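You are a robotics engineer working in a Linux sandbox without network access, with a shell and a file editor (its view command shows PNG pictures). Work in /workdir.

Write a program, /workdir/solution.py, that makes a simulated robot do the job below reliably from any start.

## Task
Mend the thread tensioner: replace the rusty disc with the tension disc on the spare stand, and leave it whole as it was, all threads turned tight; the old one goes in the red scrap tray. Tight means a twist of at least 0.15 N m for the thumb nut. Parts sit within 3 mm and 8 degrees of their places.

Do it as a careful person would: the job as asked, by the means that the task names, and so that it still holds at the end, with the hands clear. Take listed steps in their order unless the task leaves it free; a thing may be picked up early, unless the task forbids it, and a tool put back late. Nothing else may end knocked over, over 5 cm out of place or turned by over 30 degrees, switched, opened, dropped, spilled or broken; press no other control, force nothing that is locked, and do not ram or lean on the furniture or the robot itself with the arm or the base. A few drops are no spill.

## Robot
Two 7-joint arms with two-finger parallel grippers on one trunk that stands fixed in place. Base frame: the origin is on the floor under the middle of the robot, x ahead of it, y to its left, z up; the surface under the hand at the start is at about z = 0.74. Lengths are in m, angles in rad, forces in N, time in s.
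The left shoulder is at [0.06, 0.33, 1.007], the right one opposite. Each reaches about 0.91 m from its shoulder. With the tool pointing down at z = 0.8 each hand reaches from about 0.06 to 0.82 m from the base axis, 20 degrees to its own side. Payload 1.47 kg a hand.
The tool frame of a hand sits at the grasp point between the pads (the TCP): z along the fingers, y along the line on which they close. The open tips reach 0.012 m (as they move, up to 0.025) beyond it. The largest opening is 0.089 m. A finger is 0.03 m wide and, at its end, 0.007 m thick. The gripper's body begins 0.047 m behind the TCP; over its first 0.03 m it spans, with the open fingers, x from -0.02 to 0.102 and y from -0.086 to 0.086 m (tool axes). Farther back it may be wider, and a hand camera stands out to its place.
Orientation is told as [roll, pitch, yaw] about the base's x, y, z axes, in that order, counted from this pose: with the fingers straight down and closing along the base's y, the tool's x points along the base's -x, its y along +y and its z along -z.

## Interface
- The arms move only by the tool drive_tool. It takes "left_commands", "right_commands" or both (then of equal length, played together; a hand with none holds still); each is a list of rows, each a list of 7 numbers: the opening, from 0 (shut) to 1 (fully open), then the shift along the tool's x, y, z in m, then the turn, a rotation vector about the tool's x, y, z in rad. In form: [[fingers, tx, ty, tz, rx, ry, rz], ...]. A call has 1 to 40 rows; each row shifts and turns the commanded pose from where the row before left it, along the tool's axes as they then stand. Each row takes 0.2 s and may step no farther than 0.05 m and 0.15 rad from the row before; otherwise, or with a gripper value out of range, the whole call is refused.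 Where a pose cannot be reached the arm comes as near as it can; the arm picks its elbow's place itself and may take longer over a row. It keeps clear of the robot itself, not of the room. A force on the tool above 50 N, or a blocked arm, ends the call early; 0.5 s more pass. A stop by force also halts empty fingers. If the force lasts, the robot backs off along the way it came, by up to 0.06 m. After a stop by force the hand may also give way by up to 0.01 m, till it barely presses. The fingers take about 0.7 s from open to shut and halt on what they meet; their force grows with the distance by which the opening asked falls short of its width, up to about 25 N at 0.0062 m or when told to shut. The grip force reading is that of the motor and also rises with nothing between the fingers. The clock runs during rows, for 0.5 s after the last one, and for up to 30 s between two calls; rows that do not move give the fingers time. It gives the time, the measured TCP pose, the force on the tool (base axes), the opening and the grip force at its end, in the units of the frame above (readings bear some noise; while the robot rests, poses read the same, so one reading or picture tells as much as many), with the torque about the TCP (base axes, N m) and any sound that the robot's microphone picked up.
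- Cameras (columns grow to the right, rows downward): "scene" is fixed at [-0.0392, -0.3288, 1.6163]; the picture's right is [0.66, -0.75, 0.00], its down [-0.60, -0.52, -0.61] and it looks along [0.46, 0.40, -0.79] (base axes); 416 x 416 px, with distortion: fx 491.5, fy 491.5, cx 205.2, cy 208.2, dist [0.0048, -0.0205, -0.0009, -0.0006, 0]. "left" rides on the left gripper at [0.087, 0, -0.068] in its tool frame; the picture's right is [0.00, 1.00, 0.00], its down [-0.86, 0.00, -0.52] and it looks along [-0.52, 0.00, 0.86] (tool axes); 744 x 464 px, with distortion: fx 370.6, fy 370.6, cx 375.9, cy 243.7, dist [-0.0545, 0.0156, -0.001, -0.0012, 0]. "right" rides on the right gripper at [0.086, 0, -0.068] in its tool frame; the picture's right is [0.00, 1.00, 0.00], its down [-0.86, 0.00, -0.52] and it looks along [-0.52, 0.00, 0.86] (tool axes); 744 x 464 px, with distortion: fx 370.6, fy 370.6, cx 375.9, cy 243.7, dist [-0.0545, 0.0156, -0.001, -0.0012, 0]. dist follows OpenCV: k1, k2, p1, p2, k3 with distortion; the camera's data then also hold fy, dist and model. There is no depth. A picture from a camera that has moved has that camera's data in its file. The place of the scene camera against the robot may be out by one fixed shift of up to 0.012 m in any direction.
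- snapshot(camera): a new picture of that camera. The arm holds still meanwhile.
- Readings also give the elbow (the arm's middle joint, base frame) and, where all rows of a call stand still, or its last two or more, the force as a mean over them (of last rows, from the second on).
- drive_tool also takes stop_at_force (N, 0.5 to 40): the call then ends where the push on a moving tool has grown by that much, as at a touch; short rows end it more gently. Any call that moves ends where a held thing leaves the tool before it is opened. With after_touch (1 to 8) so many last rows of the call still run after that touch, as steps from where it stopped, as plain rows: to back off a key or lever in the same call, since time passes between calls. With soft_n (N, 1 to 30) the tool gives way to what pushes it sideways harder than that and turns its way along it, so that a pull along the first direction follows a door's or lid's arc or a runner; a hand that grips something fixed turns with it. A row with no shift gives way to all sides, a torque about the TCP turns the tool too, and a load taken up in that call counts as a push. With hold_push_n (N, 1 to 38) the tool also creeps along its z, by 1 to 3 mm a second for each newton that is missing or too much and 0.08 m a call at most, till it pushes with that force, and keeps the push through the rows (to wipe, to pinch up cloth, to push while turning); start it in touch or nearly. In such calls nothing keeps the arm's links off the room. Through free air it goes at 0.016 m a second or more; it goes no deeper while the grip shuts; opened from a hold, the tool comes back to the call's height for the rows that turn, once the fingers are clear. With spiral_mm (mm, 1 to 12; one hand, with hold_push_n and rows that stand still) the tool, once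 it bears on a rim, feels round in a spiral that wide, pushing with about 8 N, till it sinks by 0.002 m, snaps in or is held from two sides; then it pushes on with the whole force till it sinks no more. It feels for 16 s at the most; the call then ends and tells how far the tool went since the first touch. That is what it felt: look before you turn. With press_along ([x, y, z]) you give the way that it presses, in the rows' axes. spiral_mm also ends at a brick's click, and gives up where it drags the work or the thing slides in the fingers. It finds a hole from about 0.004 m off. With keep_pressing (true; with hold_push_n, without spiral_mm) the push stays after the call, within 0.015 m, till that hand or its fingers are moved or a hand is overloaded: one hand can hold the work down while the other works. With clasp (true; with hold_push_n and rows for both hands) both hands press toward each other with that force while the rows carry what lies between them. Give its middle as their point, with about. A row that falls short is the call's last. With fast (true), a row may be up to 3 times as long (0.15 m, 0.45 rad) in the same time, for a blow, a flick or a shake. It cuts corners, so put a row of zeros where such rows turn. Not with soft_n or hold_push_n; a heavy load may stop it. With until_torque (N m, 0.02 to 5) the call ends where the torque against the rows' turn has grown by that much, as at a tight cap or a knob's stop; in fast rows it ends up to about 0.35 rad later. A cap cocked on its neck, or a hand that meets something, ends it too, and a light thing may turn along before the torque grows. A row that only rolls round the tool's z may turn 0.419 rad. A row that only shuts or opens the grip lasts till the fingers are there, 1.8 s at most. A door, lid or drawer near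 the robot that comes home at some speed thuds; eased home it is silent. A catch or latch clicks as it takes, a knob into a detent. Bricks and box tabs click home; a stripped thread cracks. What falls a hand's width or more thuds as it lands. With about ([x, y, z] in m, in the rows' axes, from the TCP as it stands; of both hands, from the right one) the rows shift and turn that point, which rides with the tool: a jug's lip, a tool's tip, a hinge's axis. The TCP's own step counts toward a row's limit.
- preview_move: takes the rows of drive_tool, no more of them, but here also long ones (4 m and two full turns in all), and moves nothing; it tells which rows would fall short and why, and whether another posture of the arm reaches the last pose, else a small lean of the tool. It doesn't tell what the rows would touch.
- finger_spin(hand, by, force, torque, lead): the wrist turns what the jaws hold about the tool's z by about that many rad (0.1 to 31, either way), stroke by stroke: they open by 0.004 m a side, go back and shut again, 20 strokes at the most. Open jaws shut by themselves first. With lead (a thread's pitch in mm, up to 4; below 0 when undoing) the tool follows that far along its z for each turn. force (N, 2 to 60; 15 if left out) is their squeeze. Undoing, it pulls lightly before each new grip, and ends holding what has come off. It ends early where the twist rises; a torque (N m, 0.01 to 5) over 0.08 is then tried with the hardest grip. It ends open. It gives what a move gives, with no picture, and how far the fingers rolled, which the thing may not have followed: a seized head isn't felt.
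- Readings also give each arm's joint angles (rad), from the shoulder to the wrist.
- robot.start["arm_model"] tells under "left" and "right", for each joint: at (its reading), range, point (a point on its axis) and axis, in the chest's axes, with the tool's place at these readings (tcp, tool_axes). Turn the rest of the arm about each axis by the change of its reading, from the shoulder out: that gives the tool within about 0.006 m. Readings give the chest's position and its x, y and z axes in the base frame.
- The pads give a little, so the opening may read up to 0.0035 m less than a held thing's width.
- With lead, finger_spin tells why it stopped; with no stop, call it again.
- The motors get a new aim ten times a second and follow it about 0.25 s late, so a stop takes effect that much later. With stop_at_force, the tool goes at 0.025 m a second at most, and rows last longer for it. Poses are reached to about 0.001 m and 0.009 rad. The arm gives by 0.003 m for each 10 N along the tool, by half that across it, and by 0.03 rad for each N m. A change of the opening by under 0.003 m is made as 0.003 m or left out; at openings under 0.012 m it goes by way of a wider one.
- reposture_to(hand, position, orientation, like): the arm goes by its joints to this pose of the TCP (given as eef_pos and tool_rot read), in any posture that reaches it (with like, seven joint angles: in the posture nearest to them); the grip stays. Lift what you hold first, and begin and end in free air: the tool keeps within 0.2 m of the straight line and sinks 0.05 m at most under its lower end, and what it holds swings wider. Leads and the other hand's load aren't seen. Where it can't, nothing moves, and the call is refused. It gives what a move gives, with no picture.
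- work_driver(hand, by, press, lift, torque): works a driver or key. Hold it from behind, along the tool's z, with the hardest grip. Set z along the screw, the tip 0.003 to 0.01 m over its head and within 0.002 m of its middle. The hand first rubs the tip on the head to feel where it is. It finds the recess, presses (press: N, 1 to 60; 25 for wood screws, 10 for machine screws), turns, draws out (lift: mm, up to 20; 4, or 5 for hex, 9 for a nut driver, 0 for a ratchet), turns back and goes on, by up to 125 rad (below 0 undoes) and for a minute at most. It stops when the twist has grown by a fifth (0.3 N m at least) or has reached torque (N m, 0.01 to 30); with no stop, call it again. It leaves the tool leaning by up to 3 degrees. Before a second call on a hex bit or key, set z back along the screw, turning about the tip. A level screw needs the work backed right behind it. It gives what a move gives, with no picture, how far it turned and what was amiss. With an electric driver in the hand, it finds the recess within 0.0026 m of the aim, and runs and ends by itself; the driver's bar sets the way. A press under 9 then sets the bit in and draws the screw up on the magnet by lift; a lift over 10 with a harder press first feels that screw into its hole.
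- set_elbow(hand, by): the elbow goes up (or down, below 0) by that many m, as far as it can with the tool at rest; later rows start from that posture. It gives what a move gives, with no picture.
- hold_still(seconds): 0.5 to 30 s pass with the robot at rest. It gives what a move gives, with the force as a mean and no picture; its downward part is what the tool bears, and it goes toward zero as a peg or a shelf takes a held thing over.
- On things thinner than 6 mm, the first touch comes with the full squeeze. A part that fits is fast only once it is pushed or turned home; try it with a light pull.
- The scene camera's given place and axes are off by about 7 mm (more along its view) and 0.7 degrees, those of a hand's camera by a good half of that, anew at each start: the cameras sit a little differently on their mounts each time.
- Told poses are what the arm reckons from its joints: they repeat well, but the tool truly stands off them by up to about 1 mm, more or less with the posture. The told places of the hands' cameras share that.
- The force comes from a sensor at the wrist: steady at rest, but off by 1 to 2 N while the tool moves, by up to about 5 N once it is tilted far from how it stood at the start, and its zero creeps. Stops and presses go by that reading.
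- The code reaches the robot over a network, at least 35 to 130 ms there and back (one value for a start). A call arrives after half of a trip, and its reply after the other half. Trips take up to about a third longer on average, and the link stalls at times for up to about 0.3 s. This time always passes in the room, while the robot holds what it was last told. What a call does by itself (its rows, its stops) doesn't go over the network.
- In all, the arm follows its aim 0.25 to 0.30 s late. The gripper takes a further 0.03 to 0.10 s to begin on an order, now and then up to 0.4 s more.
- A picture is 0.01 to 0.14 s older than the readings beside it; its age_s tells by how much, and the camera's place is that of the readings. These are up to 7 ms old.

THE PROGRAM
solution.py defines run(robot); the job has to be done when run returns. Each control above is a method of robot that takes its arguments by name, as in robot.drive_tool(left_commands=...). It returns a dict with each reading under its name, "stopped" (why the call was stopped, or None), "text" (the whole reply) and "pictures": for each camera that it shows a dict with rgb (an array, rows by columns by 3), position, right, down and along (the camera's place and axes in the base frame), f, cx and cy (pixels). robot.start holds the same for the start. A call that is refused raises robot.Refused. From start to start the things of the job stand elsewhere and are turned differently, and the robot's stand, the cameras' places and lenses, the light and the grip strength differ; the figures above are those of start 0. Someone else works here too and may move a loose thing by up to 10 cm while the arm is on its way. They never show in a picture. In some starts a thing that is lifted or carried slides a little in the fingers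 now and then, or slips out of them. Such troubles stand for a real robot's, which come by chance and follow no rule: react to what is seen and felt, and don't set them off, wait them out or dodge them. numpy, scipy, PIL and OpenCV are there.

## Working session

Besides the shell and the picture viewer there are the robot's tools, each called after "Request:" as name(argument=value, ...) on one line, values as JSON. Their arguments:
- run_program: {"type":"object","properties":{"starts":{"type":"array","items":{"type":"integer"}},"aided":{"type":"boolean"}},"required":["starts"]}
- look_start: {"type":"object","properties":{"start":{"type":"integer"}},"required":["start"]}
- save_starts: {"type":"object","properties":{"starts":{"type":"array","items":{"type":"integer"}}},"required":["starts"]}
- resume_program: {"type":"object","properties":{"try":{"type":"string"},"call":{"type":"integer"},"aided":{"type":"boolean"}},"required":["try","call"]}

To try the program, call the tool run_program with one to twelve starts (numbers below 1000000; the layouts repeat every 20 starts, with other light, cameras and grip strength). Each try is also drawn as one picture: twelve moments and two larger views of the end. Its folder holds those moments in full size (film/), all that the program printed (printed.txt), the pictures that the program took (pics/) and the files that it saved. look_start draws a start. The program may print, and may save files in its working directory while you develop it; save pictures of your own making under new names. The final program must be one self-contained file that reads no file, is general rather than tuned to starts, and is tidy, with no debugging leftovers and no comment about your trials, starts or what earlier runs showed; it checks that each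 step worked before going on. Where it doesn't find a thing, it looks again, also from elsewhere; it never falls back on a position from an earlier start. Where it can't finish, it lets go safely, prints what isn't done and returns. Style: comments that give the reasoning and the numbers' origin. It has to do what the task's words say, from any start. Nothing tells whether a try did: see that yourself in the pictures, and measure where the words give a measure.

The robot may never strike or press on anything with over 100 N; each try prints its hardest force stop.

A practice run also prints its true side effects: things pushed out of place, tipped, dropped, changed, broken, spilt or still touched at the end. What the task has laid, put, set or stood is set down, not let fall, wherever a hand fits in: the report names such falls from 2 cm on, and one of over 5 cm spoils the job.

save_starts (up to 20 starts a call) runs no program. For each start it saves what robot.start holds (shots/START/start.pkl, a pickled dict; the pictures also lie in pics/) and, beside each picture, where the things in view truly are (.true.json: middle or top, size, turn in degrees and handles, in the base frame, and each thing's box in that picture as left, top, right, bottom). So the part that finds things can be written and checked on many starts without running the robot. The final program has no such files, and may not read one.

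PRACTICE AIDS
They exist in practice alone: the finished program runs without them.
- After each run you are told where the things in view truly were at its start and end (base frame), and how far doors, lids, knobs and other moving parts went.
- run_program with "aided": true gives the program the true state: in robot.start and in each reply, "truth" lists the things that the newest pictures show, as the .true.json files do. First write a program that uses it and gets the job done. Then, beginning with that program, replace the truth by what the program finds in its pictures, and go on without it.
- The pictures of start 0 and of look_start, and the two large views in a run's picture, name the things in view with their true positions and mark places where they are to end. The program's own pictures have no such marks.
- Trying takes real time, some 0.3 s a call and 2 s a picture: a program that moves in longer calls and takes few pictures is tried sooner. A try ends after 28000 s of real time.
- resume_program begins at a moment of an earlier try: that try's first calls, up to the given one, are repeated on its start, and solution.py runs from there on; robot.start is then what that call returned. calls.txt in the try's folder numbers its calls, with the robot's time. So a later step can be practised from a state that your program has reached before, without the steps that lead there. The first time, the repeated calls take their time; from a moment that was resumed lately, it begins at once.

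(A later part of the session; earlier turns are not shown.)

```bash
cd /workdir && cat src/c_hand.py
```

```text
# ---------------------------------------------------------------------- moving

DOWN = np.diag([-1.0, 1.0, -1.0])       # the tool's axes at roll = pitch = yaw = 0
FULL_GAP = 0.089
SIDE_STIFFNESS = 10 / 0.0015            # the arm gives 1.5 mm for 10 N across the tool
REACH = 0.71                            # from the shoulder, level, with the tool down
TRAVEL_Z = BENCH_Z + 0.15               # a held part then clears the post by 2 cm
ROOM = 0.007                            # between each open finger and a part
TWIST = 0.9                             # keeps the last joint well off its stop


class Hand:
    """One arm, mostly with its fingers down. Rows count from the commanded pose, not
    from the measured one, so the former is kept here as `aim` and `aim_axes`."""

    def __init__(self, robot, name):
        self.robot, self.name = robot, name
        self.side = 1 if name == "left" else -1
        self.model = robot.start["arm_model"][name]
        self.chest = np.array(robot.start["chest position"])
        self.shoulder = self.chest + self.model["point"][0]
        self.mount = np.zeros(6)
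        self.post = None                # the post's foot as this arm reckons it
        self.first_views = []           # the bench before this hand has moved anything
        self.read(robot.start)
        self.adopt_pose()
        self.opening = min(self.gap / FULL_GAP, 1.0)

    def read(self, reply):
        self.stopped = reply["stopped"] or ""
        self.tcp = np.array(reply[self.name + "_eef_pos"])
        self.axes = Rotation.from_euler("xyz", reply[self.name + "_tool_rot"]).as_matrix() @ DOWN
        self.gap = reply[self.name + "_finger_gap"]
        self.force = np.array(reply[self.name + "_ft_force"])
        self.moment = np.array(reply[self.name + "_moment"])

    def adopt_pose(self):
        self.aim, self.aim_axes = self.tcp, self.axes

    def look(self):
        picture = self.robot.snapshot(camera=self.name)["pictures"][self.name]
        return View(picture, self.tcp, self.axes, self.gap, self.mount)

    def rest(self):
        self.read(self.robot.hold_still(seconds=1.0))

    def distance(self, point):
        return np.linalg.norm((point - self.shoulder)[:2])

    def facing(self, point, twist=TWIST):
        """Tool axes over `point` with the last joint always at the same angle: the
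        arm's small errors then stay alike, and the camera is on the robot's side."""
        x, y, _ = point - self.shoulder
        return turned(np.arctan2(y, x) + self.side * twist) @ DOWN

    def twist_toward(self, point, way):
        """The twist that puts the camera on the side `way` of a point, as far as the last
        joint allows."""
        x, y, _ = way @ self.facing(point, 0)
        return np.clip(-self.side * np.arctan2(y, x) % (2 * np.pi), 0.25, 2 * np.pi - 0.25)

    def drive(self, steps, **options):
        rows = [[float(value) for value in (self.opening, *step)] for step in steps]
        self.read(self.robot.drive_tool(**{self.name + "_commands": rows}, **options))

    def grip(self, gap):
        self.opening = gap / FULL_GAP
        self.drive(np.zeros((2, 6)))

    def open_for(self, part):
        self.grip(2 * (part.radius + ROOM))

    def move(self, to, axes=None, step=0.04, **options):
        """Goes straight to a pose. Tells whether a touch ended the way."""
        axes = self.aim_axes if axes is None else axes
        way, turn = to - self.aim, Rotation.from_matrix(self.aim_axes.T @ axes).as_rotvec()
        count = int(min(np.linalg.norm(way) / step + np.linalg.norm(turn) / 0.14, 38)) + 1
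        frames = [self.aim_axes @ Rotation.from_rotvec(turn * k / count).as_matrix()
                  for k in range(count)]
        steps = [np.r_[way @ frame, turn] / count for frame in frames]
        self.drive(steps + [np.zeros(6)], **options)
        if self.stopped and options and "left the tool" not in self.stopped:
            # The commanded pose is left on the line, as far along as the tool got.
            self.aim = self.aim + way * ((self.tcp - self.aim) @ way) / (way @ way)
            return True
        self.arrive(to, axes)
        return False

    def arrive(self, to, axes):
        """Checks where a move ended. Pressing may have left the commanded pose up to 1 cm
        off `aim`, which shows here as a miss; the count then starts afresh."""
        self.aim, self.aim_axes = to, axes
        miss = np.linalg.norm(self.tcp - to)
        if self.stopped or miss > 0.004:
            self.adopt_pose()
        if "left the tool" in self.stopped:
            raise Lost("it slipped out of the fingers")
        if self.stopped or miss > 0.02:
            raise Trouble(f"the {self.name} arm fell short of its way ({self.stopped})")

    def settle(self, to):
        """The joints stick, which leaves the tool up to 1 mm off; a few nudges halve that."""
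        for _ in range(5):
            if np.linalg.norm((to - self.tcp)[:2]) < 0.00035 and abs(to[2] - self.tcp[2]) < 0.0005:
                return
            self.move(self.aim + 0.7 * (to - self.tcp))

    def lower(self, to, force=5.0, step=0.002):
        """Feels its way down. Tells whether it touched something."""
        return self.move(to, step=step, stop_at_force=force)

    def rise(self, z=TRAVEL_Z):
        if self.aim[2] < z - 0.002:
            self.move(self.aim * FLAT + z * UP, step=0.01)

    def hop(self, over, z=TRAVEL_Z, twist=TWIST):
        """Rises and goes by the joints to stand over a point. Left to itself the arm lets
        its elbow wander into a stop, so the posture is named: all links in one plane."""
        self.rise()
        to, axes = over * FLAT + z * UP, self.facing(over, twist)
        def joints(free):
            return np.array([free[0], free[1], 0, free[2], 0, free[3], free[4]])
        def miss(free):
            tcp, frame = self.tool_at(joints(free))
            return np.r_[tcp - to, 0.2 * Rotation.from_matrix(frame @ axes.T).as_rotvec()]
        x, y, _ = over - self.shoulder
        fit = least_squares(miss, [-self.side * np.arctan2(y, x), 0.2, 2.0, 1.0, twist - np.pi])
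        self.read(self.robot.reposture_to(
            hand=self.name, position=to.tolist(), like=joints(fit.x).tolist(),
            orientation=Rotation.from_matrix(axes @ DOWN).as_euler("xyz").tolist()))
        self.arrive(to, axes)

    def tool_at(self, joints):
        tcp, frame = np.array(self.model["tcp"]), np.array(self.model["tool_axes"]).T
        links = zip(joints, self.model["at"], self.model["point"], self.model["axis"])
        for angle, at, point, axis in reversed(list(links)):
            turn = Rotation.from_rotvec(np.multiply(axis, angle - at)).as_matrix()
            tcp, frame = turn @ (tcp - point) + point, turn @ frame
        return tcp + self.chest, frame

    def park(self):
        """Out to its own side, clear of the work and of the other arm."""
        self.hop(np.array([0.30, self.side * 0.52, 0]), z=BENCH_Z + 0.28)

    def feel_for_hole(self):
        self.drive(np.zeros((3, 6)), hold_push_n=8, spiral_mm=4)
        self.adopt_pose()

    def spin(self, **options):
        self.read(self.robot.finger_spin(hand=self.name, force=20, **options))
        self.adopt_pose()
        self.opening = 0.0 if self.holds(NUT) else self.gap / FULL_GAP

    @property
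    def laden(self):
        """Whether the fingers are shut on something thicker than the post."""
        return self.opening == 0 and self.gap > 0.010

    def holds(self, part):
        # The pads give, so the gap may read up to 3.5 mm less than the part's width.
        return -0.0045 < self.gap - 2 * part.radius < 0.002
```

```bash
cd /workdir && cat src/d_job.py
```

```text
# --------------------------------------------------------------------- the job

PITCH_MM = 1.25                         # of the post's M8 thread
TIGHT = 0.15                            # N m, as the task asks
SHOVE = 0.10                            # how far someone may move a loose thing
PARKED = (NUT, SPRING, COLLAR, DISC)    # in the order of taking off, one to each peg
LOOSE = ("peg board", "spare stand", "scrap tray")
TIP_CLEARANCE = 0.0005                  # over a floor, as the fingers shut
TILT = np.radians(73)                   # the nut topples at 69; at 75 the gripper is aground


def hold_height(part):
    """How far the TCP stands over the foot of a part that it holds."""
    return part.bare + tip_reach(2 * part.radius)


def half_width(part, axis, way):
    """How far a part with this axis reaches from its middle along a direction."""
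    cos = min(abs(axis @ way), 1)
    return part.radius * np.sqrt(1 - cos ** 2) + part.height / 2 * cos


def fit_mount(views, plate):
    """The camera's error and the plate's place that best explain where the screws and the
    post's tip appear from several sides; None if too few of them agree."""
    marks = np.vstack([SCREWS, POST_TOP * UP])
    radii = [0.004] * len(SCREWS) + [0.003]
    def placed(x):
        return Place(np.r_[x[6:8], plate.middle[2]], x[8])
    def misses(x):
        moved, points = [view.remounted(x[:6]) for view in views], placed(x).at(marks)
        # The last terms hold the mount to its usual scatter: 0.01 rad and 5 mm weigh as 0.3 px.
        return np.concatenate([moved[v].pixels(points[m]) - at for v, m, at in sightings]
                              + [30 * x[:3], 60 * x[3:6]])
    x = np.r_[np.zeros(6), plate.middle[:2], plate.yaw]
    for search in (0.016, 0.005, 0.002):
        sightings = []
        for v, view in enumerate(view.remounted(x[:6]) for view in views):
            for m, point in enumerate(placed(x).at(marks)):
                glint, match = find_glint(view, point, radii[m], search)
                if match > 0.8:
                    sightings.append((v, m, view.pixels(glint)))
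        x = least_squares(misses, x, loss="soft_l1", f_scale=0.5, x_scale=0.001).x
    agreeing = np.sum(np.linalg.norm(misses(x)[:-6].reshape(-1, 2), axis=1) < 1.5)
    return (x[:6], placed(x)) if agreeing >= 2.5 * len(views) else None


class Job:
    def __init__(self, robot):
        self.left, self.right = Hand(robot, "left"), Hand(robot, "right")
        self.hand = self.left           # the one at work; the other is parked
        self.plate = None               # the tensioner's, which is fixed
        self.places = {}                # where the loose things were last seen
        self.taken = {}                 # the parts on the board, by peg
        self.spare_waits = True
        self.part = None                # the one being moved
        self.grasp = None               # from the TCP to its foot, in the tool's axes
        self.tried = []                 # the places and twists of grips at it while loose

    @property
    def bench(self):
        return BENCH_Z if self.hand.post is None else self.hand.post[2]

    @property
    def held_foot(self):
        return self.hand.tcp + self.hand.axes @ self.grasp

    def use_hand_for(self, point):
        """Hands over where the other arm serves both this point and the post better. The
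        one at work stays at it if it would reach the point even after a shove."""
        def rank(hand):
            return (hand.distance(self.plate.middle) > REACH,
                    max(hand.distance(point) + SHOVE, REACH), hand is not self.hand)
        best = min(self.left, self.right, key=rank)
        if best is not self.hand:
            self.hand.park()
            self.hand = best
        if best.post is None:
            self.calibrate()

    # Finding things

    def look_round(self, near):
        """Wide pictures from one station after another, the best for `near` first."""
        hand = self.hand
        stations = [np.array([x, hand.side * y, 0])
                    for x in (0.38, 0.26) for y in (0.20, 0.0, 0.38, -0.14)]
        # From this height the clear part of the picture lies about 0.08 m ahead.
        stations.sort(key=lambda station: np.linalg.norm((station + [0.08, 0, 0] - near)[:2]))
        for station in stations:
            hand.hop(station, z=BENCH_Z + 0.34, twist=0.6)
            yield hand.look()

    def search(self, what, find, near):
        for view in self.look_round(near):
            found = find(view)
            if found is not None:
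                return found
        raise Trouble(f"the {what} is nowhere to be seen")

    def waiting(self):
        """The parts that sit on pegs, as (part, the middle of its top)."""
        for peg, part in self.taken.items():
            yield part, self.places["peg board"].at(PEGS[peg] + (PEG_SEAT + part.height) * UP)
        if self.spare_waits and "spare stand" in self.places:
            yield SPARE, self.places["spare stand"].at((PEG_SEAT + SPARE.height) * UP)

    def lookalikes(self, part):
        """Points on the things that might be taken for this part."""
        points = [self.plate.at(z * UP) for z in (0.05, 0.07, 0.09)]
        return points + [top for other, top in self.waiting() if other.colour == part.colour
                         and other is not part]

    def find_spare(self, view):
        top = find_patch(view, SPARE, self.bench + PIN_TOP, self.lookalikes(SPARE))
        return None if top is None else Place(top - PIN_TOP * UP)

    def find_loose(self, name, view):
        if name == "peg board":
            return find_board(view, self.bench, self.taken)
        return find_tray(view, self.bench) if name == "scrap tray" else self.find_spare(view)

    def survey(self, name):
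        near = self.places.get(name, self.plate).middle
        self.places[name] = self.search(name, partial(self.find_loose, name), near)

    def visit(self, name, peg, part=None):
        """Goes to stand over a peg, bare or with `part` on it, and gives its seat. It is
        sought from the travelling height and then from close by; if it isn't there
        at either look, it has been moved, and is surveyed anew."""
        hand = self.hand
        for attempt in range(3):
            if attempt:
                self.survey(name)
            place = self.places[name]
            guess = place.at(peg) * FLAT + (self.bench + PEG_SEAT) * UP
            hand.hop(guess)
            seat = find_seat(hand.look(), guess, part, 0.010)
            # Any lower than 8 cm, a held disc would hide the pin.
            if seat is not None and not hand.lower(seat + 0.08 * UP, force=8, step=0.005):
                seat = find_seat(hand.look(), seat, part, 0.003)
                if seat is not None:
                    place.middle = place.middle + seat - guess
                    return seat
        raise Lost(f"the {self.part.name} or its peg isn't to be seen on the {name}")

    # Learning the hand's camera

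    def calibrate(self):
        """The camera sits up to 9 mm off its told place, and the nut has to meet the post
        within 0.5 mm. So the tensioner, which is fixed, serves as a gauge."""
        hand = self.hand
        hand.grip(FULL_GAP)
        for _ in range(2):
            foot = self.plate.middle
            hand.hop(foot, z=foot[2] + 0.18)
            views = []
            # Turning the wrist parts the camera's error from the post's place; the
            # side step and the two heights part its tilt from its shift.
            for twist, height, aside in ((0.5, 0.16, 0.05), (0.5, 0.135, 0), (2.0, 0.135, 0),
                                         (3.5, 0.135, 0), (2.7, 0.18, 0), (TWIST, 0.18, 0),
                                         (TWIST, 0.135, 0)):
                axes = hand.facing(foot, twist)
                hand.move(foot + height * UP + aside * hand.side * axes[:, 1], axes)
                views.append(hand.look())
            fit = fit_mount(views, self.plate)
            if fit is not None:
                break
            self.plate = self.search("tensioner", find_tensioner, foot)
        else:
            raise Trouble("the tensioner's screws can't be made out")
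        mount, self.plate = fit
        foot = self.plate.middle
        hand.post = self.feel_post(foot + POST_TOP * UP) - POST_TOP * UP
        # Pictures can't tell a higher bench from a lower camera; the touch does.
        hand.mount = mount + np.r_[np.zeros(3), (hand.post - foot) * UP @ views[-1].frame]
        hand.grip(FULL_GAP)
        hand.first_views = list(self.look_round(foot))

    def feel_post(self, top):
        """The middle of the post's top: its height by a touch, and its place by the push
        on the hand when it grips the post or the nut from two sides in turn."""
        hand = self.hand
        hand.move(top + (tip_reach(0) + 0.012) * UP)
        hand.grip(0)
        if not hand.lower(hand.aim - 0.024 * UP, force=3, step=0.001):
            raise Trouble("the post's top can't be felt")
        top = top * FLAT + (hand.tcp[2] - tip_reach(hand.gap)) * UP
        hand.rise(hand.aim[2] + 0.005)
        hand.open_for(NUT)
        for twist in (TWIST + np.pi / 2, TWIST):
            foot = top - NUT.height * UP
            hand.move(foot + hold_height(NUT) * UP, hand.facing(top, twist), step=0.01)
            hand.rest()
            free = hand.force
            hand.grip(0)
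            hand.rest()
            across = hand.axes[:, 1] * FLAT
            top = top + across * ((hand.tcp - top + (hand.force - free) / SIDE_STIFFNESS) @ across)
            hand.open_for(NUT)
        return top

    # Handling the part

    def take(self, foot, bare=None):
        """Grips the upright part that the hand stands over, and lifts it."""
        hand, part = self.hand, self.part
        hand.open_for(part)
        self.close_at(foot + hold_height(part if bare is None else part._replace(bare=bare)) * UP)
        self.lift(foot)

    def close_at(self, tcp):
        """Brings the open fingers down and shuts them. They may meet what the part lies
        on a little early: sight gives its level to 4 mm."""
        hand = self.hand
        hand.move(tcp * FLAT + hand.aim * UP)
        if hand.lower(tcp, force=6, step=0.004):
            if hand.tcp[2] - tcp[2] > 0.004:
                raise Lost(f"something is in the way of the {self.part.name}")
            # The tips reach 2 mm farther as they shut.
            tcp = tcp * FLAT + (hand.tcp[2] + 0.0025) * UP
        hand.settle(tcp)
        hand.grip(0)

    def lift(self, foot):
        hand = self.hand
        self.grasp = (foot - hand.tcp) @ hand.axes * [1, 0, 1]
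        if not hand.holds(self.part):
            hand.open_for(self.part)
            raise Lost(f"the {self.part.name} isn't between the fingers")
        hand.rise()
        self.check_grasp()

    def check_grasp(self):
        """Makes sure that the part is still held as it was gripped, and sees just where.
        A slide shows as an offset over the usual 1.5 mm, or as a size that fits another
        height better. The slanting view can't measure it, so it calls for a fresh grip."""
        hand, view = self.hand, self.hand.look()
        (foot, clear), *elsewhere = (find_outline([view], self.part, self.held_foot + z * UP, 0.007)
                                     for z in (0, -0.004, 0.004))
        across = (foot - self.held_foot) @ hand.axes[:, 0]
        # In the gripper's shadow a sound outline may be only half as clear as in the open.
        if (not hand.holds(self.part) or abs(across) > 0.0018
                or clear < max(CLEAR / 2, *(0.75 * other for _, other in elsewhere))):
            raise Lost(f"the {self.part.name} has slid in the fingers")
        self.grasp[0] += across

    def slip_over(self, seat, guide):
        """Slides the part down a pin or the post, which stands `guide` over `seat`."""
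        hand = self.hand
        for _ in range(3):
            hand.move(seat + (guide + 0.018) * UP - hand.aim_axes @ self.grasp, step=0.02)
            self.check_grasp()
            home = seat - hand.aim_axes @ self.grasp
            if not hand.lower(home + (guide + 0.003) * UP):
                hand.settle(home + (guide + 0.003) * UP)
            for _ in range(3):
                hand.lower(hand.aim * FLAT + (home[2] - 0.004) * UP)
                if not hand.holds(self.part):
                    raise Lost(f"the {self.part.name} slipped out")
                # A touch above the guide's top shows how far the part has slid down.
                slid = max(hand.tcp[2] - home[2] - guide, 0)
                self.grasp[2] += slid
                home[2] += slid
                # Left on the guide's rim, it would be 6 mm short, less any unseen slide.
                if hand.tcp[2] - home[2] < 0.002:
                    return
                hand.feel_for_hole()
            hand.rise(home[2] + guide + 0.01)
        raise Lost(f"the {self.part.name} won't go on")

    def touch_down(self, floor):
        """Lowers the part on to a flat surface. Tells how much too soon it met something."""
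        hand = self.hand
        home = floor - hand.aim_axes @ self.grasp
        hand.move(home * FLAT + hand.aim * UP)
        if not hand.lower(home + 0.008 * UP, force=6, step=0.004):
            hand.lower(home - 0.02 * UP, force=3, step=0.001)
        # Fingertips that bear on the tray would drag it along as they open.
        hand.move(hand.aim + 0.001 * UP)
        return hand.tcp[2] - home[2]

    def let_go(self, seat, play):
        """Opens, rises and makes sure that the part has stayed within `play` of its seat."""
        hand = self.hand
        hand.open_for(self.part)
        hand.rise()
        if not sits_at(hand.look(), self.part, seat, play):
            raise Lost(f"the {self.part.name} hasn't stayed in its place")

    def take_from_post(self, height=None):
        self.hand.hop(self.hand.post)
        foot = self.hand.post + (height or self.part.seat) * UP
        if self.part is NUT:
            self.unscrew(foot)
        else:
            self.take(foot)

    def put_on_post(self):
        self.hand.hop(self.hand.post)
        seat = self.hand.post + self.part.seat * UP
        if self.part is NUT:
            self.screw_on(seat)
        else:
            self.slip_over(seat, POST_TOP - self.part.seat)
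            self.let_go(seat, play=0.002)

    def take_from_board(self):
        peg = PARKED.index(self.part)
        seat = self.visit("peg board", PEGS[peg], self.part)
        del self.taken[peg]
        self.take(seat)

    def put_on_board(self):
        peg = PARKED.index(self.part)
        seat = self.visit("peg board", PEGS[peg])
        self.slip_over(seat, PIN_TOP - PEG_SEAT)
        # The board is light and may have come along, and the pins have 1.5 mm of play.
        self.let_go(self.held_foot * FLAT + seat * UP, play=0.004)
        self.taken[peg] = self.part

    def take_from_stand(self):
< truncated lines 324-328 >
...sioner's thread guides, and so
        turned that the tray lies along the picture's long side."""
        hand = self.hand
        way = self.places["scrap tray"].middle - hand.post
        far = np.linalg.norm(way)
        beside = hand.post + way / far * max(far - max(TRAY_SIZE) / 2 - RUSTY.radius, 0.10)
        hand.hop(beside, twist=hand.twist_toward(beside, np.cross(way, UP)))

    def put_in_tray(self):
        """The disc must not fall into the tray, so it is brought in low, over the rim."""
        hand = self.hand
        for attempt in range(3):
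            if attempt:
                self.survey("scrap tray")
            self.hop_beside_tray()
            tray = find_tray(hand.look(), self.bench)
            if tray is None:
                continue
            self.check_grasp()
            low = self.bench + TRAY_RIM + 0.012 + hold_height(RUSTY)
            if hand.lower(hand.aim * FLAT + low * UP, force=6, step=0.005):
                hand.rise(hand.aim[2] + 0.012)
            floor = tray.at(TRAY_FLOOR * UP)
            if self.touch_down(floor) < 0.012:      # else it met the rim
                self.let_go(floor, play=0.010)
                tray = find_tray(hand.look(), self.bench)
                if tray is None or np.linalg.norm(tray.middle - floor) > min(TRAY_SIZE) / 2:
                    raise Lost("the rusty disc isn't in the tray")
                self.places["scrap tray"] = tray
                return
        raise Trouble("the scrap tray can't be made out from close by")

    # The thread

    def square_up(self):
        """Spinning lets the tool drift; this sets it upright on the post's axis again."""
        hand = self.hand
        x, y, _ = -hand.axes[:, 0]
        at = hand.post * FLAT + hand.tcp * UP
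        hand.move(at, turned(np.arctan2(y, x)) @ DOWN)
        hand.settle(at)

    def unscrew(self, foot):
        hand = self.hand
        hand.open_for(NUT)
        hand.move(foot + hold_height(NUT) * UP, step=0.01)
        for _ in range(6):              # a call makes under 3 turns, and the thread has 6.3
            self.square_up()
            hand.spin(by=-31, lead=-PITCH_MM)
            if hand.holds(NUT):
                # The last pull leaves its foot within 2 mm of the post's top: just where
                # the line of sight to it crosses the post's axis.
                view, top = hand.look(), hand.post + POST_TOP * UP
                sight = find_outline([view], NUT, top, 0.005)[0] - view.origin
                self.lift(view.origin + sight * (sight @ ((top - view.origin) * FLAT))
                          / (sight @ (sight * FLAT)))
                return
        raise Trouble("the thumb nut won't come off")

    def screw_on(self, seat):
        hand = self.hand
        # The nut has to be down on the thread's start before the fingers open to turn it.
        self.slip_over(hand.post + THREAD_START * UP, POST_TOP - THREAD_START)
        for _ in range(6):
            hand.spin(by=31, lead=PITCH_MM, torque=TIGHT + 0.1)
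            if hand.gap < NUT.radius:
                raise Lost("the thumb nut fell off the post")
            self.square_up()
            if self.is_tight():
                # Seen at a slant, a nut that has jammed high up seems to stand aside.
                self.let_go(seat, play=0.0025)
                return
        raise Trouble("the thumb nut won't come tight")

    def is_tight(self):
        """Tries the nut with a slow twist. The pads chatter on its knurl, so three readings
        have to be a third over what the task asks. A free nut turns with 0.05 N m, and
        a seated one gains that much in every 0.1 rad."""
        hand = self.hand
        free = hand.moment[2]
        hand.grip(0)
        over = 0
        for _ in range(20):
            hand.drive([[0, 0, 0, 0, 0, 0.006]] * 2)
            over += hand.moment[2] - free > TIGHT * 4 / 3
            if over == 3:
                break
        hand.open_for(NUT)
        hand.adopt_pose()
        return over == 3

    # Getting a part back

    @property
    def aside(self):
        """Bare bench between the tensioner and the board, in front of both, and far enough
        from the post for the gripper's body to turn."""
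        return self.hand.post + [-0.12, 0.09, 0]

    def lay_aside(self, clearance=0.0, tilt=0.0):
        """Sets down what is held, with the point `grasp` about `clearance` over the bench.
        For a tilt the camera goes up, and the wrist swings out in front of the board."""
        hand = self.hand
        camera_side = np.array([0.3, -hand.side, 0])
        hand.hop(self.aside, twist=hand.twist_toward(self.aside, camera_side) if tilt else TWIST)
        above = hand.aim, hand.aim_axes
        tilted = hand.aim_axes @ Rotation.from_euler("y", tilt).as_matrix()
        hand.move(self.aside + 0.07 * UP, tilted)
        self.touch_down(self.aside + clearance * UP)
        hand.grip(hand.gap + 0.02)
        hand.move(*above)
        return self.aside

    def retrieve(self):
        """Takes the part up afresh, wherever it has got to."""
        hand, part = self.hand, self.part
        self.taken = {peg: other for peg, other in self.taken.items() if other is not part}
        hand.rest()
        if hand.laden:
            return self.pick_up(self.lay_aside())
        lost_at = hand.tcp
        hand.open_for(part)
        hand.hop(hand.post)
        view = hand.look()
        for height in np.arange(part.seat, POST_TOP, 0.002):
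            if sits_at(view, part, hand.post + height * UP, 0.002):
                return self.take_from_post(height)
        hand.grip(FULL_GAP)
        return self.pick_up(self.search(part.name, self.find_stray, lost_at))

    def find_stray(self, view):
        # It may only seem lost because what it lies on has been moved.
        for name in ("peg board", "scrap tray"):
            self.places[name] = self.find_loose(name, view) or self.places[name]
        before = min(self.hand.first_views, key=lambda old: np.linalg.norm(old.tcp - view.tcp))
        level = self.bench + BOARD_TOP + self.part.height
        patch = find_patch(view, self.part, level, self.lookalikes(self.part), before)
        if patch is not None and self.hand.distance(patch) < REACH:
            return patch
        # Back on its stand, the spare disc is no news.
        stand = self.find_spare(view) if self.part is SPARE else None
        return stand.middle if stand else None

    def pick_up(self, near):
        """Takes a loose part. One that is tipped or hemmed in is first moved into the open,
        and there turned by quarters till it is upright."""
        hand, part = self.hand, self.part
        for _ in range(6):
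            views = self.look_from_two_sides(near)
            foot, rest, axis = self.size_up(views, near)
            if axis[2] < 0.99 and np.linalg.norm(foot - self.aside) < 0.025:
                # With the camera on the side of its top, the tilt brings the top up. Held
                # off the fingers' middle, it then meets the bench before they do.
                hand.hop(foot, twist=hand.twist_toward(foot, axis) if axis[2] > -0.99 else TWIST)
                self.grab(foot, rest, axis, 0.008)
                near = self.lay_aside(part.radius, TILT)
                continue
            twist, step = self.roomiest_grip(views, foot, axis)
            self.tried.append((foot, twist))
            hand.hop(foot, twist=twist)
            if axis[2] > 0.99 and step == 0:
                return self.take(foot, bare=max(part.bare, TIP_CLEARANCE))
            self.grab(foot, rest, axis, step)
            near = self.lay_aside(rest)
        raise Lost(f"the {part.name} won't stand upright")

    def look_from_two_sides(self, near):
        self.hand.grip(FULL_GAP)
        views = []
        for twist in (0.5, 0.5 + np.pi / 2):
            self.hand.hop(near, twist=twist)
            views.append(self.hand.look())
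        return views

    def size_up(self, views, near):
        """How the part lies. Within 2 cm of an edge it may be on either level, and the two
        views agree on the true one only."""
        board, stand, tray = (self.places[name] for name in LOOSE)
        # The stand is known only by its disc, and may have been moved with it.
        off_stand = 0 if self.part is SPARE else stand.beyond(near, STAND_SIZE)
        supports = ((board.beyond(near, BOARD_SIZE), (BOARD_TOP, PEG_SEAT)),
                    (off_stand, (BOARD_TOP, PEG_SEAT)),
                    (tray.beyond(near, TRAY_SIZE), (TRAY_FLOOR,)),
                    (self.plate.beyond(near, BASE_SIZE), (PLATE_TOP,)))
        levels = {level for beyond, tops in supports if beyond < 0.02 for level in tops}
        if all(beyond > -0.02 for beyond, _ in supports):
            levels.add(0)
        floors = [near * FLAT + (self.bench + level) * UP for level in levels]
        score, *attitude = max((find_attitude(views, self.part, floor) for floor in floors),
                               key=lambda found: found[0])
        if score < 0.08:                # half of what the faintest part gets
            raise Lost(f"the {self.part.name} has rolled away")
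        return attitude

    def obstacles(self, views, foot):
        """Points on the upper edges of what stands round a loose part, counted from its foot."""
        board, stand, tray = (self.places[name] for name in LOOSE)
        rounds = [(DISC.radius, self.plate.at(POST_TOP * UP))]
        rounds += [(PEG_RADIUS, peg + PEG_SEAT * UP) for peg in (*board.at(PEGS), stand.middle)]
        rounds += [(0.004, top) for top in self.plate.at(GUIDES)]
        rounds += [(part.radius, top) for part, top in self.waiting()]
        # Paper passes for steel. Only on the bench does the stand's dark plate stand out.
        colours = ("steel", "brass", "dark" if foot[2] < self.bench + 0.002 else "black")
        points = np.vstack([
            board.edge(BOARD_SIZE, BOARD_TOP),
            tray.edge(TRAY_SIZE, TRAY_RIM),
            self.plate.edge(BASE_SIZE, PLATE_TOP),
            *(top + radius * CIRCLE for radius, top in rounds),
            find_clutter(views, foot, self.part.radius + 0.008, colours) + 0.01 * UP]) - foot
        return points[points[:, 2] > 0.003]

    def roomiest_grip(self, views, foot, axis):
        """The twist of the wrist and the step along the fingers' width that keep the fingers
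        farthest from obstacles as they shut, and the gripper's body from the post."""
        obstacles = self.obstacles(views, foot)
        # A finger is 30 mm wide and 7 mm thick; from 20 mm above its tip, twice as thick.
        thickness = np.where(obstacles[:, 2] > 0.02, 0.014, 0.007)
        def room(grip):
            twist, step = grip
            axes = self.hand.facing(foot, twist)
            x, y, _ = (obstacles @ axes).T
            out = abs(y) - half_width(self.part, axis, axes[:, 1])
            fingers = np.max([abs(x - step) - 0.015, -out, out - ROOM - thickness], axis=0)
            # The body's spans are as given; it begins 72 mm behind the tips.
            x, y, z = (self.plate.at(POST_TOP * UP) - foot) @ axes
            body = max(abs(x - step - 0.041) - 0.061 - SPRING.radius,
                       abs(y) - 0.086 - SPRING.radius, z + 0.072 + TIP_CLEARANCE)
            repeats = sum(np.linalg.norm(at - foot) < 0.015 and abs(np.sin(twist - other)) < 0.25
                          for at, other in self.tried)
            # 5 mm is room enough. The camera had better not point back, to the leaflet.
            return min(fingers.min(), body, 0.005 - 0.003 * max(axes[0, 0], 0)) - 0.005 * repeats
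        # Of equals the first wins, which is the most centred.
        return max(((twist, way * step) for step in (0, 0.004, 0.008)
                    for twist in np.arange(0.5, 6.05, 0.1) for way in (1, -1)), key=room)

    def grab(self, foot, rest, axis, step):
        """Lifts the part as it lies, with the tips 7 mm below its middle or on the floor."""
        hand, part = self.hand, self.part
        half, sidestep = half_width(part, axis, hand.aim_axes[:, 1]), step * hand.aim_axes[:, 0]
        hand.grip(2 * (half + ROOM))
        tips = foot + sidestep + max(rest - 0.007, TIP_CLEARANCE) * UP
        self.close_at(tips + tip_reach(2 * half) * UP)
        self.grasp = (foot + rest * UP - hand.tcp) @ hand.axes
        if hand.gap < part.height / 2:
            raise Lost(f"the {part.name} isn't between the fingers")
        # The step leads away from obstacles, so also out from under the parts on a peg or the post.
        hand.lower(hand.aim + 1.5 * sidestep + 0.002 * UP)
        hand.rise()

    # The whole

    def shift(self, part, take, put, place):
        self.use_hand_for(self.places[place].middle)
        self.part, self.tried = part, []
        for _ in range(8):
            try:
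                take()
                put()
                return
            except Lost as lost:
                print(f"Trying again: {lost}.")
                take = self.retrieve
        raise Trouble(f"the {part.name} keeps getting away")

    def prepare(self):
        self.right.park()
        self.plate = self.search("tensioner", find_tensioner, self.left.tcp + [0.08, 0, 0])
        self.calibrate()
        for name in LOOSE:
            self.survey(name)

    def steps(self):
        """The job in its order, as (what it is, the method, its arguments)."""
        steps = [("find the things", self.prepare, ())]
        steps += [(f"take off the {part.name}", self.shift,
                   (part, self.take_from_post, self.put_on_board, "peg board")) for part in PARKED]
        steps += [("put the rusty disc in the tray", self.shift,
                   (RUSTY, self.take_from_post, self.put_in_tray, "scrap tray")),
                  ("fit the spare disc", self.shift,
                   (SPARE, self.take_from_stand, self.put_on_post, "spare stand"))]
        steps += [(f"refit the {part.name}", self.shift,
                   (part, self.take_from_board, self.put_on_post, "peg board"))
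                  for part in reversed(PARKED)]
        return steps

    def leave(self):
        """Sets down what may still be held, and takes the hand clear."""
        hand = self.hand
        try:
            if self.part is not None and hand.laden:
                self.lay_aside()
            hand.open_for(DISC)
            hand.park()
        except (Trouble, hand.robot.Refused) as trouble:
            print(f"The {hand.name} hand couldn't leave: {trouble}.")


def run(robot):
    job = Job(robot)
    steps = job.steps()
    try:
        while steps:
            _, method, arguments = steps[0]
            method(*arguments)
            steps.pop(0)
        print("Done: the spare disc is fitted, the nut is tight and the rusty disc is in the tray.")
    except (Trouble, robot.Refused) as trouble:
        print(f"Giving up: {trouble}. Not done: {'; '.join(step[0] for step in steps)}.")
    job.leave()
```

```bash
cd /workdir && cat src/b_vision.py
```

```text
# ---------------------------------------------------------------------- seeing

CLEAR = 0.33                            # between a part's outline and that of clutter


class View:
    """A hand's picture. `mount` corrects the camera's told pose: a rotation
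    vector and a shift, both in the camera's own axes."""

    def __init__(self, picture, tcp, axes, gap, mount):
        self.picture, self.tcp, self.axes, self.gap = picture, tcp, axes, gap
        told = np.column_stack([picture["right"], picture["down"], picture["along"]])
        told = Rotation.from_matrix(told).as_matrix()
        self.frame = told @ Rotation.from_rotvec(mount[:3]).as_matrix()
        self.origin = np.array(picture["position"]) + told @ mount[3:]

    def remounted(self, mount):
        return View(self.picture, self.tcp, self.axes, self.gap, mount)

    def pixels(self, points):
        seen = (np.asarray(points) - self.origin) @ self.frame
        depth = np.maximum(seen[..., 2], 1e-3)
        # The lens model folds over far outside the picture, hence the clip.
        x, y = np.clip(seen[..., 0] / depth, -2, 2), np.clip(seen[..., 1] / depth, -2, 2)
        lens = self.picture
        k1, k2, p1, p2, k3 = lens.get("dist", np.zeros(5))
        r2 = x * x + y * y
        radial = 1 + r2 * (k1 + r2 * (k2 + r2 * k3))
        u = x * radial + 2 * p1 * x * y + p2 * (r2 + 2 * x * x)
        v = y * radial + p1 * (r2 + 2 * y * y) + 2 * p2 * x * y
        return np.stack([lens["f"] * u + lens["cx"],
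                         lens.get("fy", lens["f"]) * v + lens["cy"]], -1)

    def unhidden(self):
        """1 where the picture shows the room, 0 where it shows a finger."""
        mask = np.ones(self.picture["rgb"].shape[:2], np.float32)
        tip = tip_reach(self.gap) + 0.001
        for side in (-1, 1):
            corners = [[x, side * (self.gap / 2 + y), z] for x in (-0.017, 0.017)
                       for y, z in ((-0.002, tip), (0.011, tip), (-0.002, -0.06), (0.04, -0.06))]
            outline = self.pixels(self.tcp + np.array(corners) @ self.axes.T)
            cv2.fillConvexPoly(mask, cv2.convexHull(outline.astype(np.int32)), 0.0)
        return mask

    def on_level(self, points, z):
        """Where the lines of sight through points meet the level `z`."""
        sight = points - self.origin
        return self.origin + sight * (z - self.origin[2]) / sight[..., 2:]

    @cached_property
    def shades(self):
        """How far each pixel has each colour, from 0 to 1. Colours are taken against the
        bench's own, which cancels the light and the camera's cast."""
        seen = self.unhidden()
        tone = np.log(cv2.GaussianBlur(self.picture["rgb"].astype(np.float32), (0, 0), 0.8) + 4)
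        # Between 0.25 and 0.62 m ahead of the robot, most of what shows is bare bench.
        strips = [np.array([0.435, self.origin[1] + y, BENCH_Z]) for y in (-0.3, 0, 0.3)]
        layers = np.dstack([tone, seen])
        bench = np.vstack([self.chart(strip, 0.185, 0.005, layers) for strip in strips])
        wood = np.median(bench[bench[..., 3] > 0.99, :3], axis=0)
        red, green, blue = np.moveaxis(tone - wood, 2, 0)
        def share(value, full):
            return np.clip(value / full, 0, 1) * seen
        grey = share(blue - red - 0.08, 0.25)
        return {"grey": grey,
                "dark": share(-red - 0.1, 0.3),
                "red": share(red - green - 0.3, 0.3),
                "steel": grey * share(blue, 0.4),
                "black": grey * share(-red - 0.5, 0.3),
                "brass": share(green - blue - 0.2, 0.25) * share(red + 0.5, 0.2),
                "rust": share(red - green - 0.1, 0.15) * share(green - blue + 0.2, 0.15)}

    def chart(self, centre, half, cell, image=None):
        """The picture laid flat on the level plane through `centre`: rows run along
        the base's x and columns along its y, `half` to each side."""
        steps = np.arange(-round(half / cell), round(half / cell) + 1) * cell
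        x, y = np.meshgrid(centre[0] + steps, centre[1] + steps, indexing="ij")
        at = self.pixels(np.stack([x, y, np.full_like(x, centre[2])], -1)).astype(np.float32)
        image = self.picture["rgb"].astype(np.float32) if image is None else image
        return cv2.remap(image, at[..., 0], at[..., 1], cv2.INTER_LINEAR)


def summit(score, cell):
    """The offset of a score map's peak from its middle, between cells, and its height."""
    i, j = np.array(np.unravel_index(score[1:-1, 1:-1].argmax(), np.subtract(score.shape, 2))) + 1
    def between(a, b, c):
        return np.clip(0.5 * (a - c) / min(a - 2 * b + c, -1e-9), -1, 1)
    middle = (len(score) - 1) / 2
    return cell * np.array([i + between(*score[i - 1:i + 2, j]) - middle,
                            j + between(*score[i, j - 1:j + 2]) - middle, 0]), score[i, j]


def find_glint(view, guess, radius, search):
    """A bright round spot of steel near `guess`: its middle, and the match from 0 to 1.
    Steel stands out best from wood and brass in the blue channel."""
    cell = 0.0002
    steps = np.arange(-round(1.7 * radius / cell), round(1.7 * radius / cell) + 1) * cell
    spot = np.clip((radius - np.hypot(*np.meshgrid(steps, steps))) / 0.0006 + 0.5, 0, 1)
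    blue = view.chart(guess, search + steps[-1], cell)[..., 2].copy()
    if blue.std() < 2:
        return guess, 0.0
    matches = cv2.matchTemplate(blue, spot.astype(np.float32), cv2.TM_CCOEFF_NORMED)
    shift, match = summit(matches, cell)
    return guess + shift, match


def find_outline(views, part, guess, search):
    """An upright part near `guess`: the middle of its foot, and how clear its outline is
    in the worst of the views.

    Each arc spans 55 degrees to either side: beyond that the fingers may be. A point
    of it counts up to 1 where the colour steps across the arc, down to -1 along it."""
    cell = 0.0002
    size = (2 * round(search / cell) + 1,) * 2
    spread = np.radians(np.linspace(-55, 55, 23))
    scores = np.zeros((len(views), *size))
    for view, score in zip(views, scores):
        toward = np.arctan2(*(view.origin - guess)[1::-1])
        for radius, height, side in part.arcs:
            chart = view.chart(guess + height * UP, search + radius + 0.002, cell)
            # Square roots even out the cameras' grain between light and shade.
            slopes = np.gradient(cv2.GaussianBlur(np.sqrt(chart), (0, 0), 2), axis=(0, 1))
            for angle in toward + side + spread:
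                cos, sin = np.cos(angle), np.sin(angle)
                at = (len(chart) - 1) / 2 + radius / cell * np.array([sin, cos])
                x, y = (cv2.getRectSubPix(slope, size, tuple(at)) for slope in slopes)
                across = np.linalg.norm(cos * x + sin * y, axis=2)
                along = np.linalg.norm(cos * y - sin * x, axis=2)
                score += (across - along) / (across + along + 0.1)
    shift, clear = summit(scores.min(axis=0) / (len(part.arcs) * len(spread)), cell)
    return guess + shift, clear


def sits_at(view, part, foot, play):
    """Whether the part is seen upright within `play` of a place. The search goes wider,
    so that a like part one step down the post is known by its offset."""
    seen, clear = find_outline([view], part, foot, play + 0.002)
    return clear > CLEAR and np.linalg.norm(seen - foot) < play


def find_seat(view, guess, part, search):
    """The seat of the peg near `guess`, bare or with `part` on it, or None."""
    if part is not None:
        seat, clear = find_outline([view], part, guess, search)
        return seat if clear > CLEAR else None
    pin = (PIN_GLINT - PEG_SEAT) * UP
    glint, match = find_glint(view, guess + pin, 0.003, search)
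    return glint - pin if match > 0.62 else None        # the board's grain reaches 0.55


class Map:
    """Where a wide view shows one colour, laid flat on the level `z`."""
    CELL, HALF = 0.003, 0.48

    def __init__(self, view, colour, z):
        self.centre = view.on_level(view.origin + view.frame[:, 2], z)
        self.shade = view.chart(self.centre, self.HALF, self.CELL, view.shades[colour])

    def at(self, point):
        i, j, _ = np.round((point - self.centre + self.HALF) / self.CELL).astype(int)
        return self.shade[i, j]

    def matches(self, size, most=3):
        """The best places for a patch of the colour with other colours all round it, as
        (score up to 1, middle, yaw). `size` gives a rectangle's sides or a diameter."""
        band = 0.018
        reach = round((np.linalg.norm(size) / 2 + 1.5 * band) / self.CELL)
        x, y = np.mgrid[-reach:reach + 1, -reach:reach + 1] * self.CELL
        yaws = np.radians(np.arange(-90, 90, 3)) if np.ndim(size) else [0.0]
        scores = []
        for yaw in yaws:
            if np.ndim(size):
                out = np.maximum(abs(x * np.cos(yaw) + y * np.sin(yaw)) - size[0] / 2,
                                 abs(y * np.cos(yaw) - x * np.sin(yaw)) - size[1] / 2)
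            else:
                out = np.hypot(x, y) - size / 2
            inside, around = (out < 0) & (out > -band), (out > 0) & (out < band)
            weights = inside / inside.sum() - around / around.sum()
            scores.append(cv2.filter2D(self.shade, -1, weights, borderType=cv2.BORDER_CONSTANT))
        best, which = np.max(scores, axis=0), np.argmax(scores, axis=0)
        found = []
        for _ in range(most):
            i, j = np.unravel_index(best.argmax(), best.shape)
            middle = self.centre + np.array([i, j, 0]) * self.CELL - self.HALF * FLAT
            found.append((best[i, j], middle, yaws[which[i, j]]))
            cv2.circle(best, (int(j), int(i)), round(np.min(size) / self.CELL), -1.0, -1)
        return found


def find_tensioner(view):
    """A grey plate with bright screws at its corners (the card's print of it has dull
    ones, and paper all round), or None. The post stands in its middle."""
    for score, middle, yaw in Map(view, "grey", BENCH_Z + PLATE_TOP).matches(PLATE_SIZE):
        plate = Place(middle * FLAT + BENCH_Z * UP, yaw)
        screws = [find_glint(view, screw, 0.004, 0.008)[1] for screw in plate.at(SCREWS)]
        if score > 0.5 and np.median(screws) > 0.7:
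            return plate
    return None


def find_board(view, bench, taken):
    """The peg board, or None. Its dark outline gives its place but for a half turn; three
    of its pegs (bare, or with the parts in `taken`) must then be found in their pattern."""
    for score, middle, yaw in Map(view, "dark", bench + BOARD_TOP).matches(BOARD_SIZE):
        for way in (yaw, yaw + np.pi) if score > 0.4 else ():
            rough = Place(middle * FLAT + bench * UP, way).at(PEGS + PEG_SEAT * UP)
            seats = {k: find_seat(view, seat, taken.get(k), 0.012) for k, seat in enumerate(rough)}
            for three in combinations([k for k in seats if seats[k] is not None], 3):
                # As complex numbers, turning and shifting the pattern is a linear fit.
                seen = np.array([complex(*seats[k][:2]) for k in three])
                pattern = np.array([complex(*PEGS[k, :2]) for k in three])
                turn, shift = np.polyfit(pattern, seen, 1)
                if abs(abs(turn) - 1) < 0.04 and abs(turn * pattern + shift - seen).max() < 0.002:
                    return Place(np.array([shift.real, shift.imag, bench]), np.angle(turn))
    return None


def find_tray(view, bench):
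    """The red tray, or None."""
    red = Map(view, "red", bench + TRAY_RIM - 0.005)
    # Closing covers the white labels.
    red.shade = cv2.morphologyEx(red.shade, cv2.MORPH_CLOSE, np.ones((11, 11), np.uint8))
    score, middle, yaw = red.matches(TRAY_SIZE, 1)[0]
    return Place(middle * FLAT + bench * UP, yaw) if score > 0.7 else None


def find_patch(view, part, z, others, before=None):
    """A patch of the part's size and colour on the level `z`, or None. Patches in line
    with any point of `others` are those things. Given an earlier picture from the same
    station only what is new counts, and then a faint or lopsided patch will do."""
    patches, paper = Map(view, part.colour, z), Map(view, "steel", z)
    paper.shade = cv2.blur(paper.shade, (31, 31))
    if before is not None:
        # Widening the old patches by two cells covers the arm's play.
        old = cv2.dilate(Map(before, part.colour, z).shade, np.ones((5, 5), np.uint8))
        patches.shade = np.maximum(patches.shade - old, 0)
    for score, middle, _ in patches.matches(2 * part.radius, 10):
        apart = min(np.linalg.norm(view.on_level(middle, other[2]) - other) for other in others)
        # With white all round, it is one of the card's prints.
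        likely = score > 0.15 if before else score > 0.7 and paper.at(middle) < 0.35
        if likely and apart > 0.022:
            return middle
    return None


def visible_edges(part, frame, eye):
    """Points on the part's rings that show from the direction `eye`, counted from its
    middle, and the way each ring runs there. The frame's z is the part's axis."""
    outward, axis = CIRCLE @ frame.T, frame[:, 2]
    points, ways = [], []
    for radius, height, face in part.rings:
        if face == COIL and abs(axis[2]) > 0.9:
            continue                    # seen end on, the coils fit either way up
        # A ring shows all round on a face turned to the eye, else only on the outer wall.
        shows = (face * axis @ eye > 0) | (outward @ eye > 0) & (radius > 0.65 * part.radius)
        points.append((height - part.height / 2) * axis + radius * outward[shows])
        ways.append(np.cross(axis, outward[shows]))
    return np.vstack(points), np.vstack(ways)


def attitudes(part):
    """The ways a part may come to rest, as (frame, height of its middle). The flat parts
    may lean on an edge, the cone's axis dips as it lies, and the rest have no wrong side."""
    tilts = {NUT: (0, 35, 90, 145, 180), SPRING: (0, 99, 180)}.get(part, (0, 35, 90))
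    for tilt in np.radians(tilts):
        rest = max(radius * np.sin(tilt) + (part.height / 2 - height) * np.cos(tilt)
                   for radius, height, _ in part.rings)
        for yaw in np.radians(np.arange(0, 360, 10)) if np.sin(tilt) > 0.1 else [0]:
            yield Rotation.from_euler("yz", [tilt, yaw]).as_matrix(), rest


def find_attitude(views, part, floor):
    """How a loose part lies within 3 cm of a point of a level floor, as (score, the point
    under its middle, its middle's height, its axis). Edges count as in find_outline."""
    cell, size, margin = 0.0005, 121, 50
    ways = np.arange(16) * np.pi / 16
    @cache
    def charts(view, rest):
        middle, half = floor + rest * UP, (size // 2 + margin) * cell
        chart = cv2.GaussianBlur(np.sqrt(view.chart(middle, half, cell)), (0, 0), 0.8)
        x, y = np.gradient(chart, axis=(0, 1))
        across = np.linalg.norm([np.cos(way) * y - np.sin(way) * x for way in ways], axis=3)
        along = np.roll(across, len(ways) // 2, axis=0)
        colour = view.chart(middle, half, cell, view.shades[part.colour])
        colour = cv2.GaussianBlur(colour, (0, 0), 10)[margin:-margin, margin:-margin]
        return (across - along) / (across + along + 0.6), colour
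    found = []
    for frame, rest in attitudes(part):
        middle, score = floor + rest * UP, 0
        for view in views:
            edges, colour = charts(view, rest)
            points, runs = visible_edges(part, frame, view.origin - middle)
            at, ahead = view.on_level(middle + np.array([points, points + 1e-4 * runs]), middle[2])
            which = np.round(np.arctan2(*(ahead - at).T[1::-1]) / ways[1]).astype(int) % len(ways)
            cells = np.round((at - middle)[:, :2] / cell).astype(int) + margin
            fit = sum(edges[k, i:i + size, j:j + size] for k, (i, j) in zip(which, cells))
            # Chance agreement grows with the root of the count, of about 100 points. The
            # colour keeps pegs and straight edges from passing for the part.
            score += fit * np.sqrt(np.minimum(colour / 0.7, 1) / (100 * len(cells)))
        shift, best = summit(score / len(views), cell)
        found.append((best, floor + shift, rest, frame[:, 2]))
    return max(found, key=lambda attitude: attitude[0])


def find_clutter(views, foot, beyond, colours):
    """Points of a floor, farther than `beyond` from `foot`, that one of the colours
    covers in all the views."""
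    cell, half = 0.002, 0.06
    covered = np.min([view.chart(foot, half, cell, sum(view.shades[colour] for colour in colours))
                      for view in views], axis=0)
    offsets = np.pad(np.argwhere(covered > 0.6) * cell - half, ((0, 0), (0, 1)))
    return foot + offsets[np.linalg.norm(offsets, axis=1) > beyond]
```

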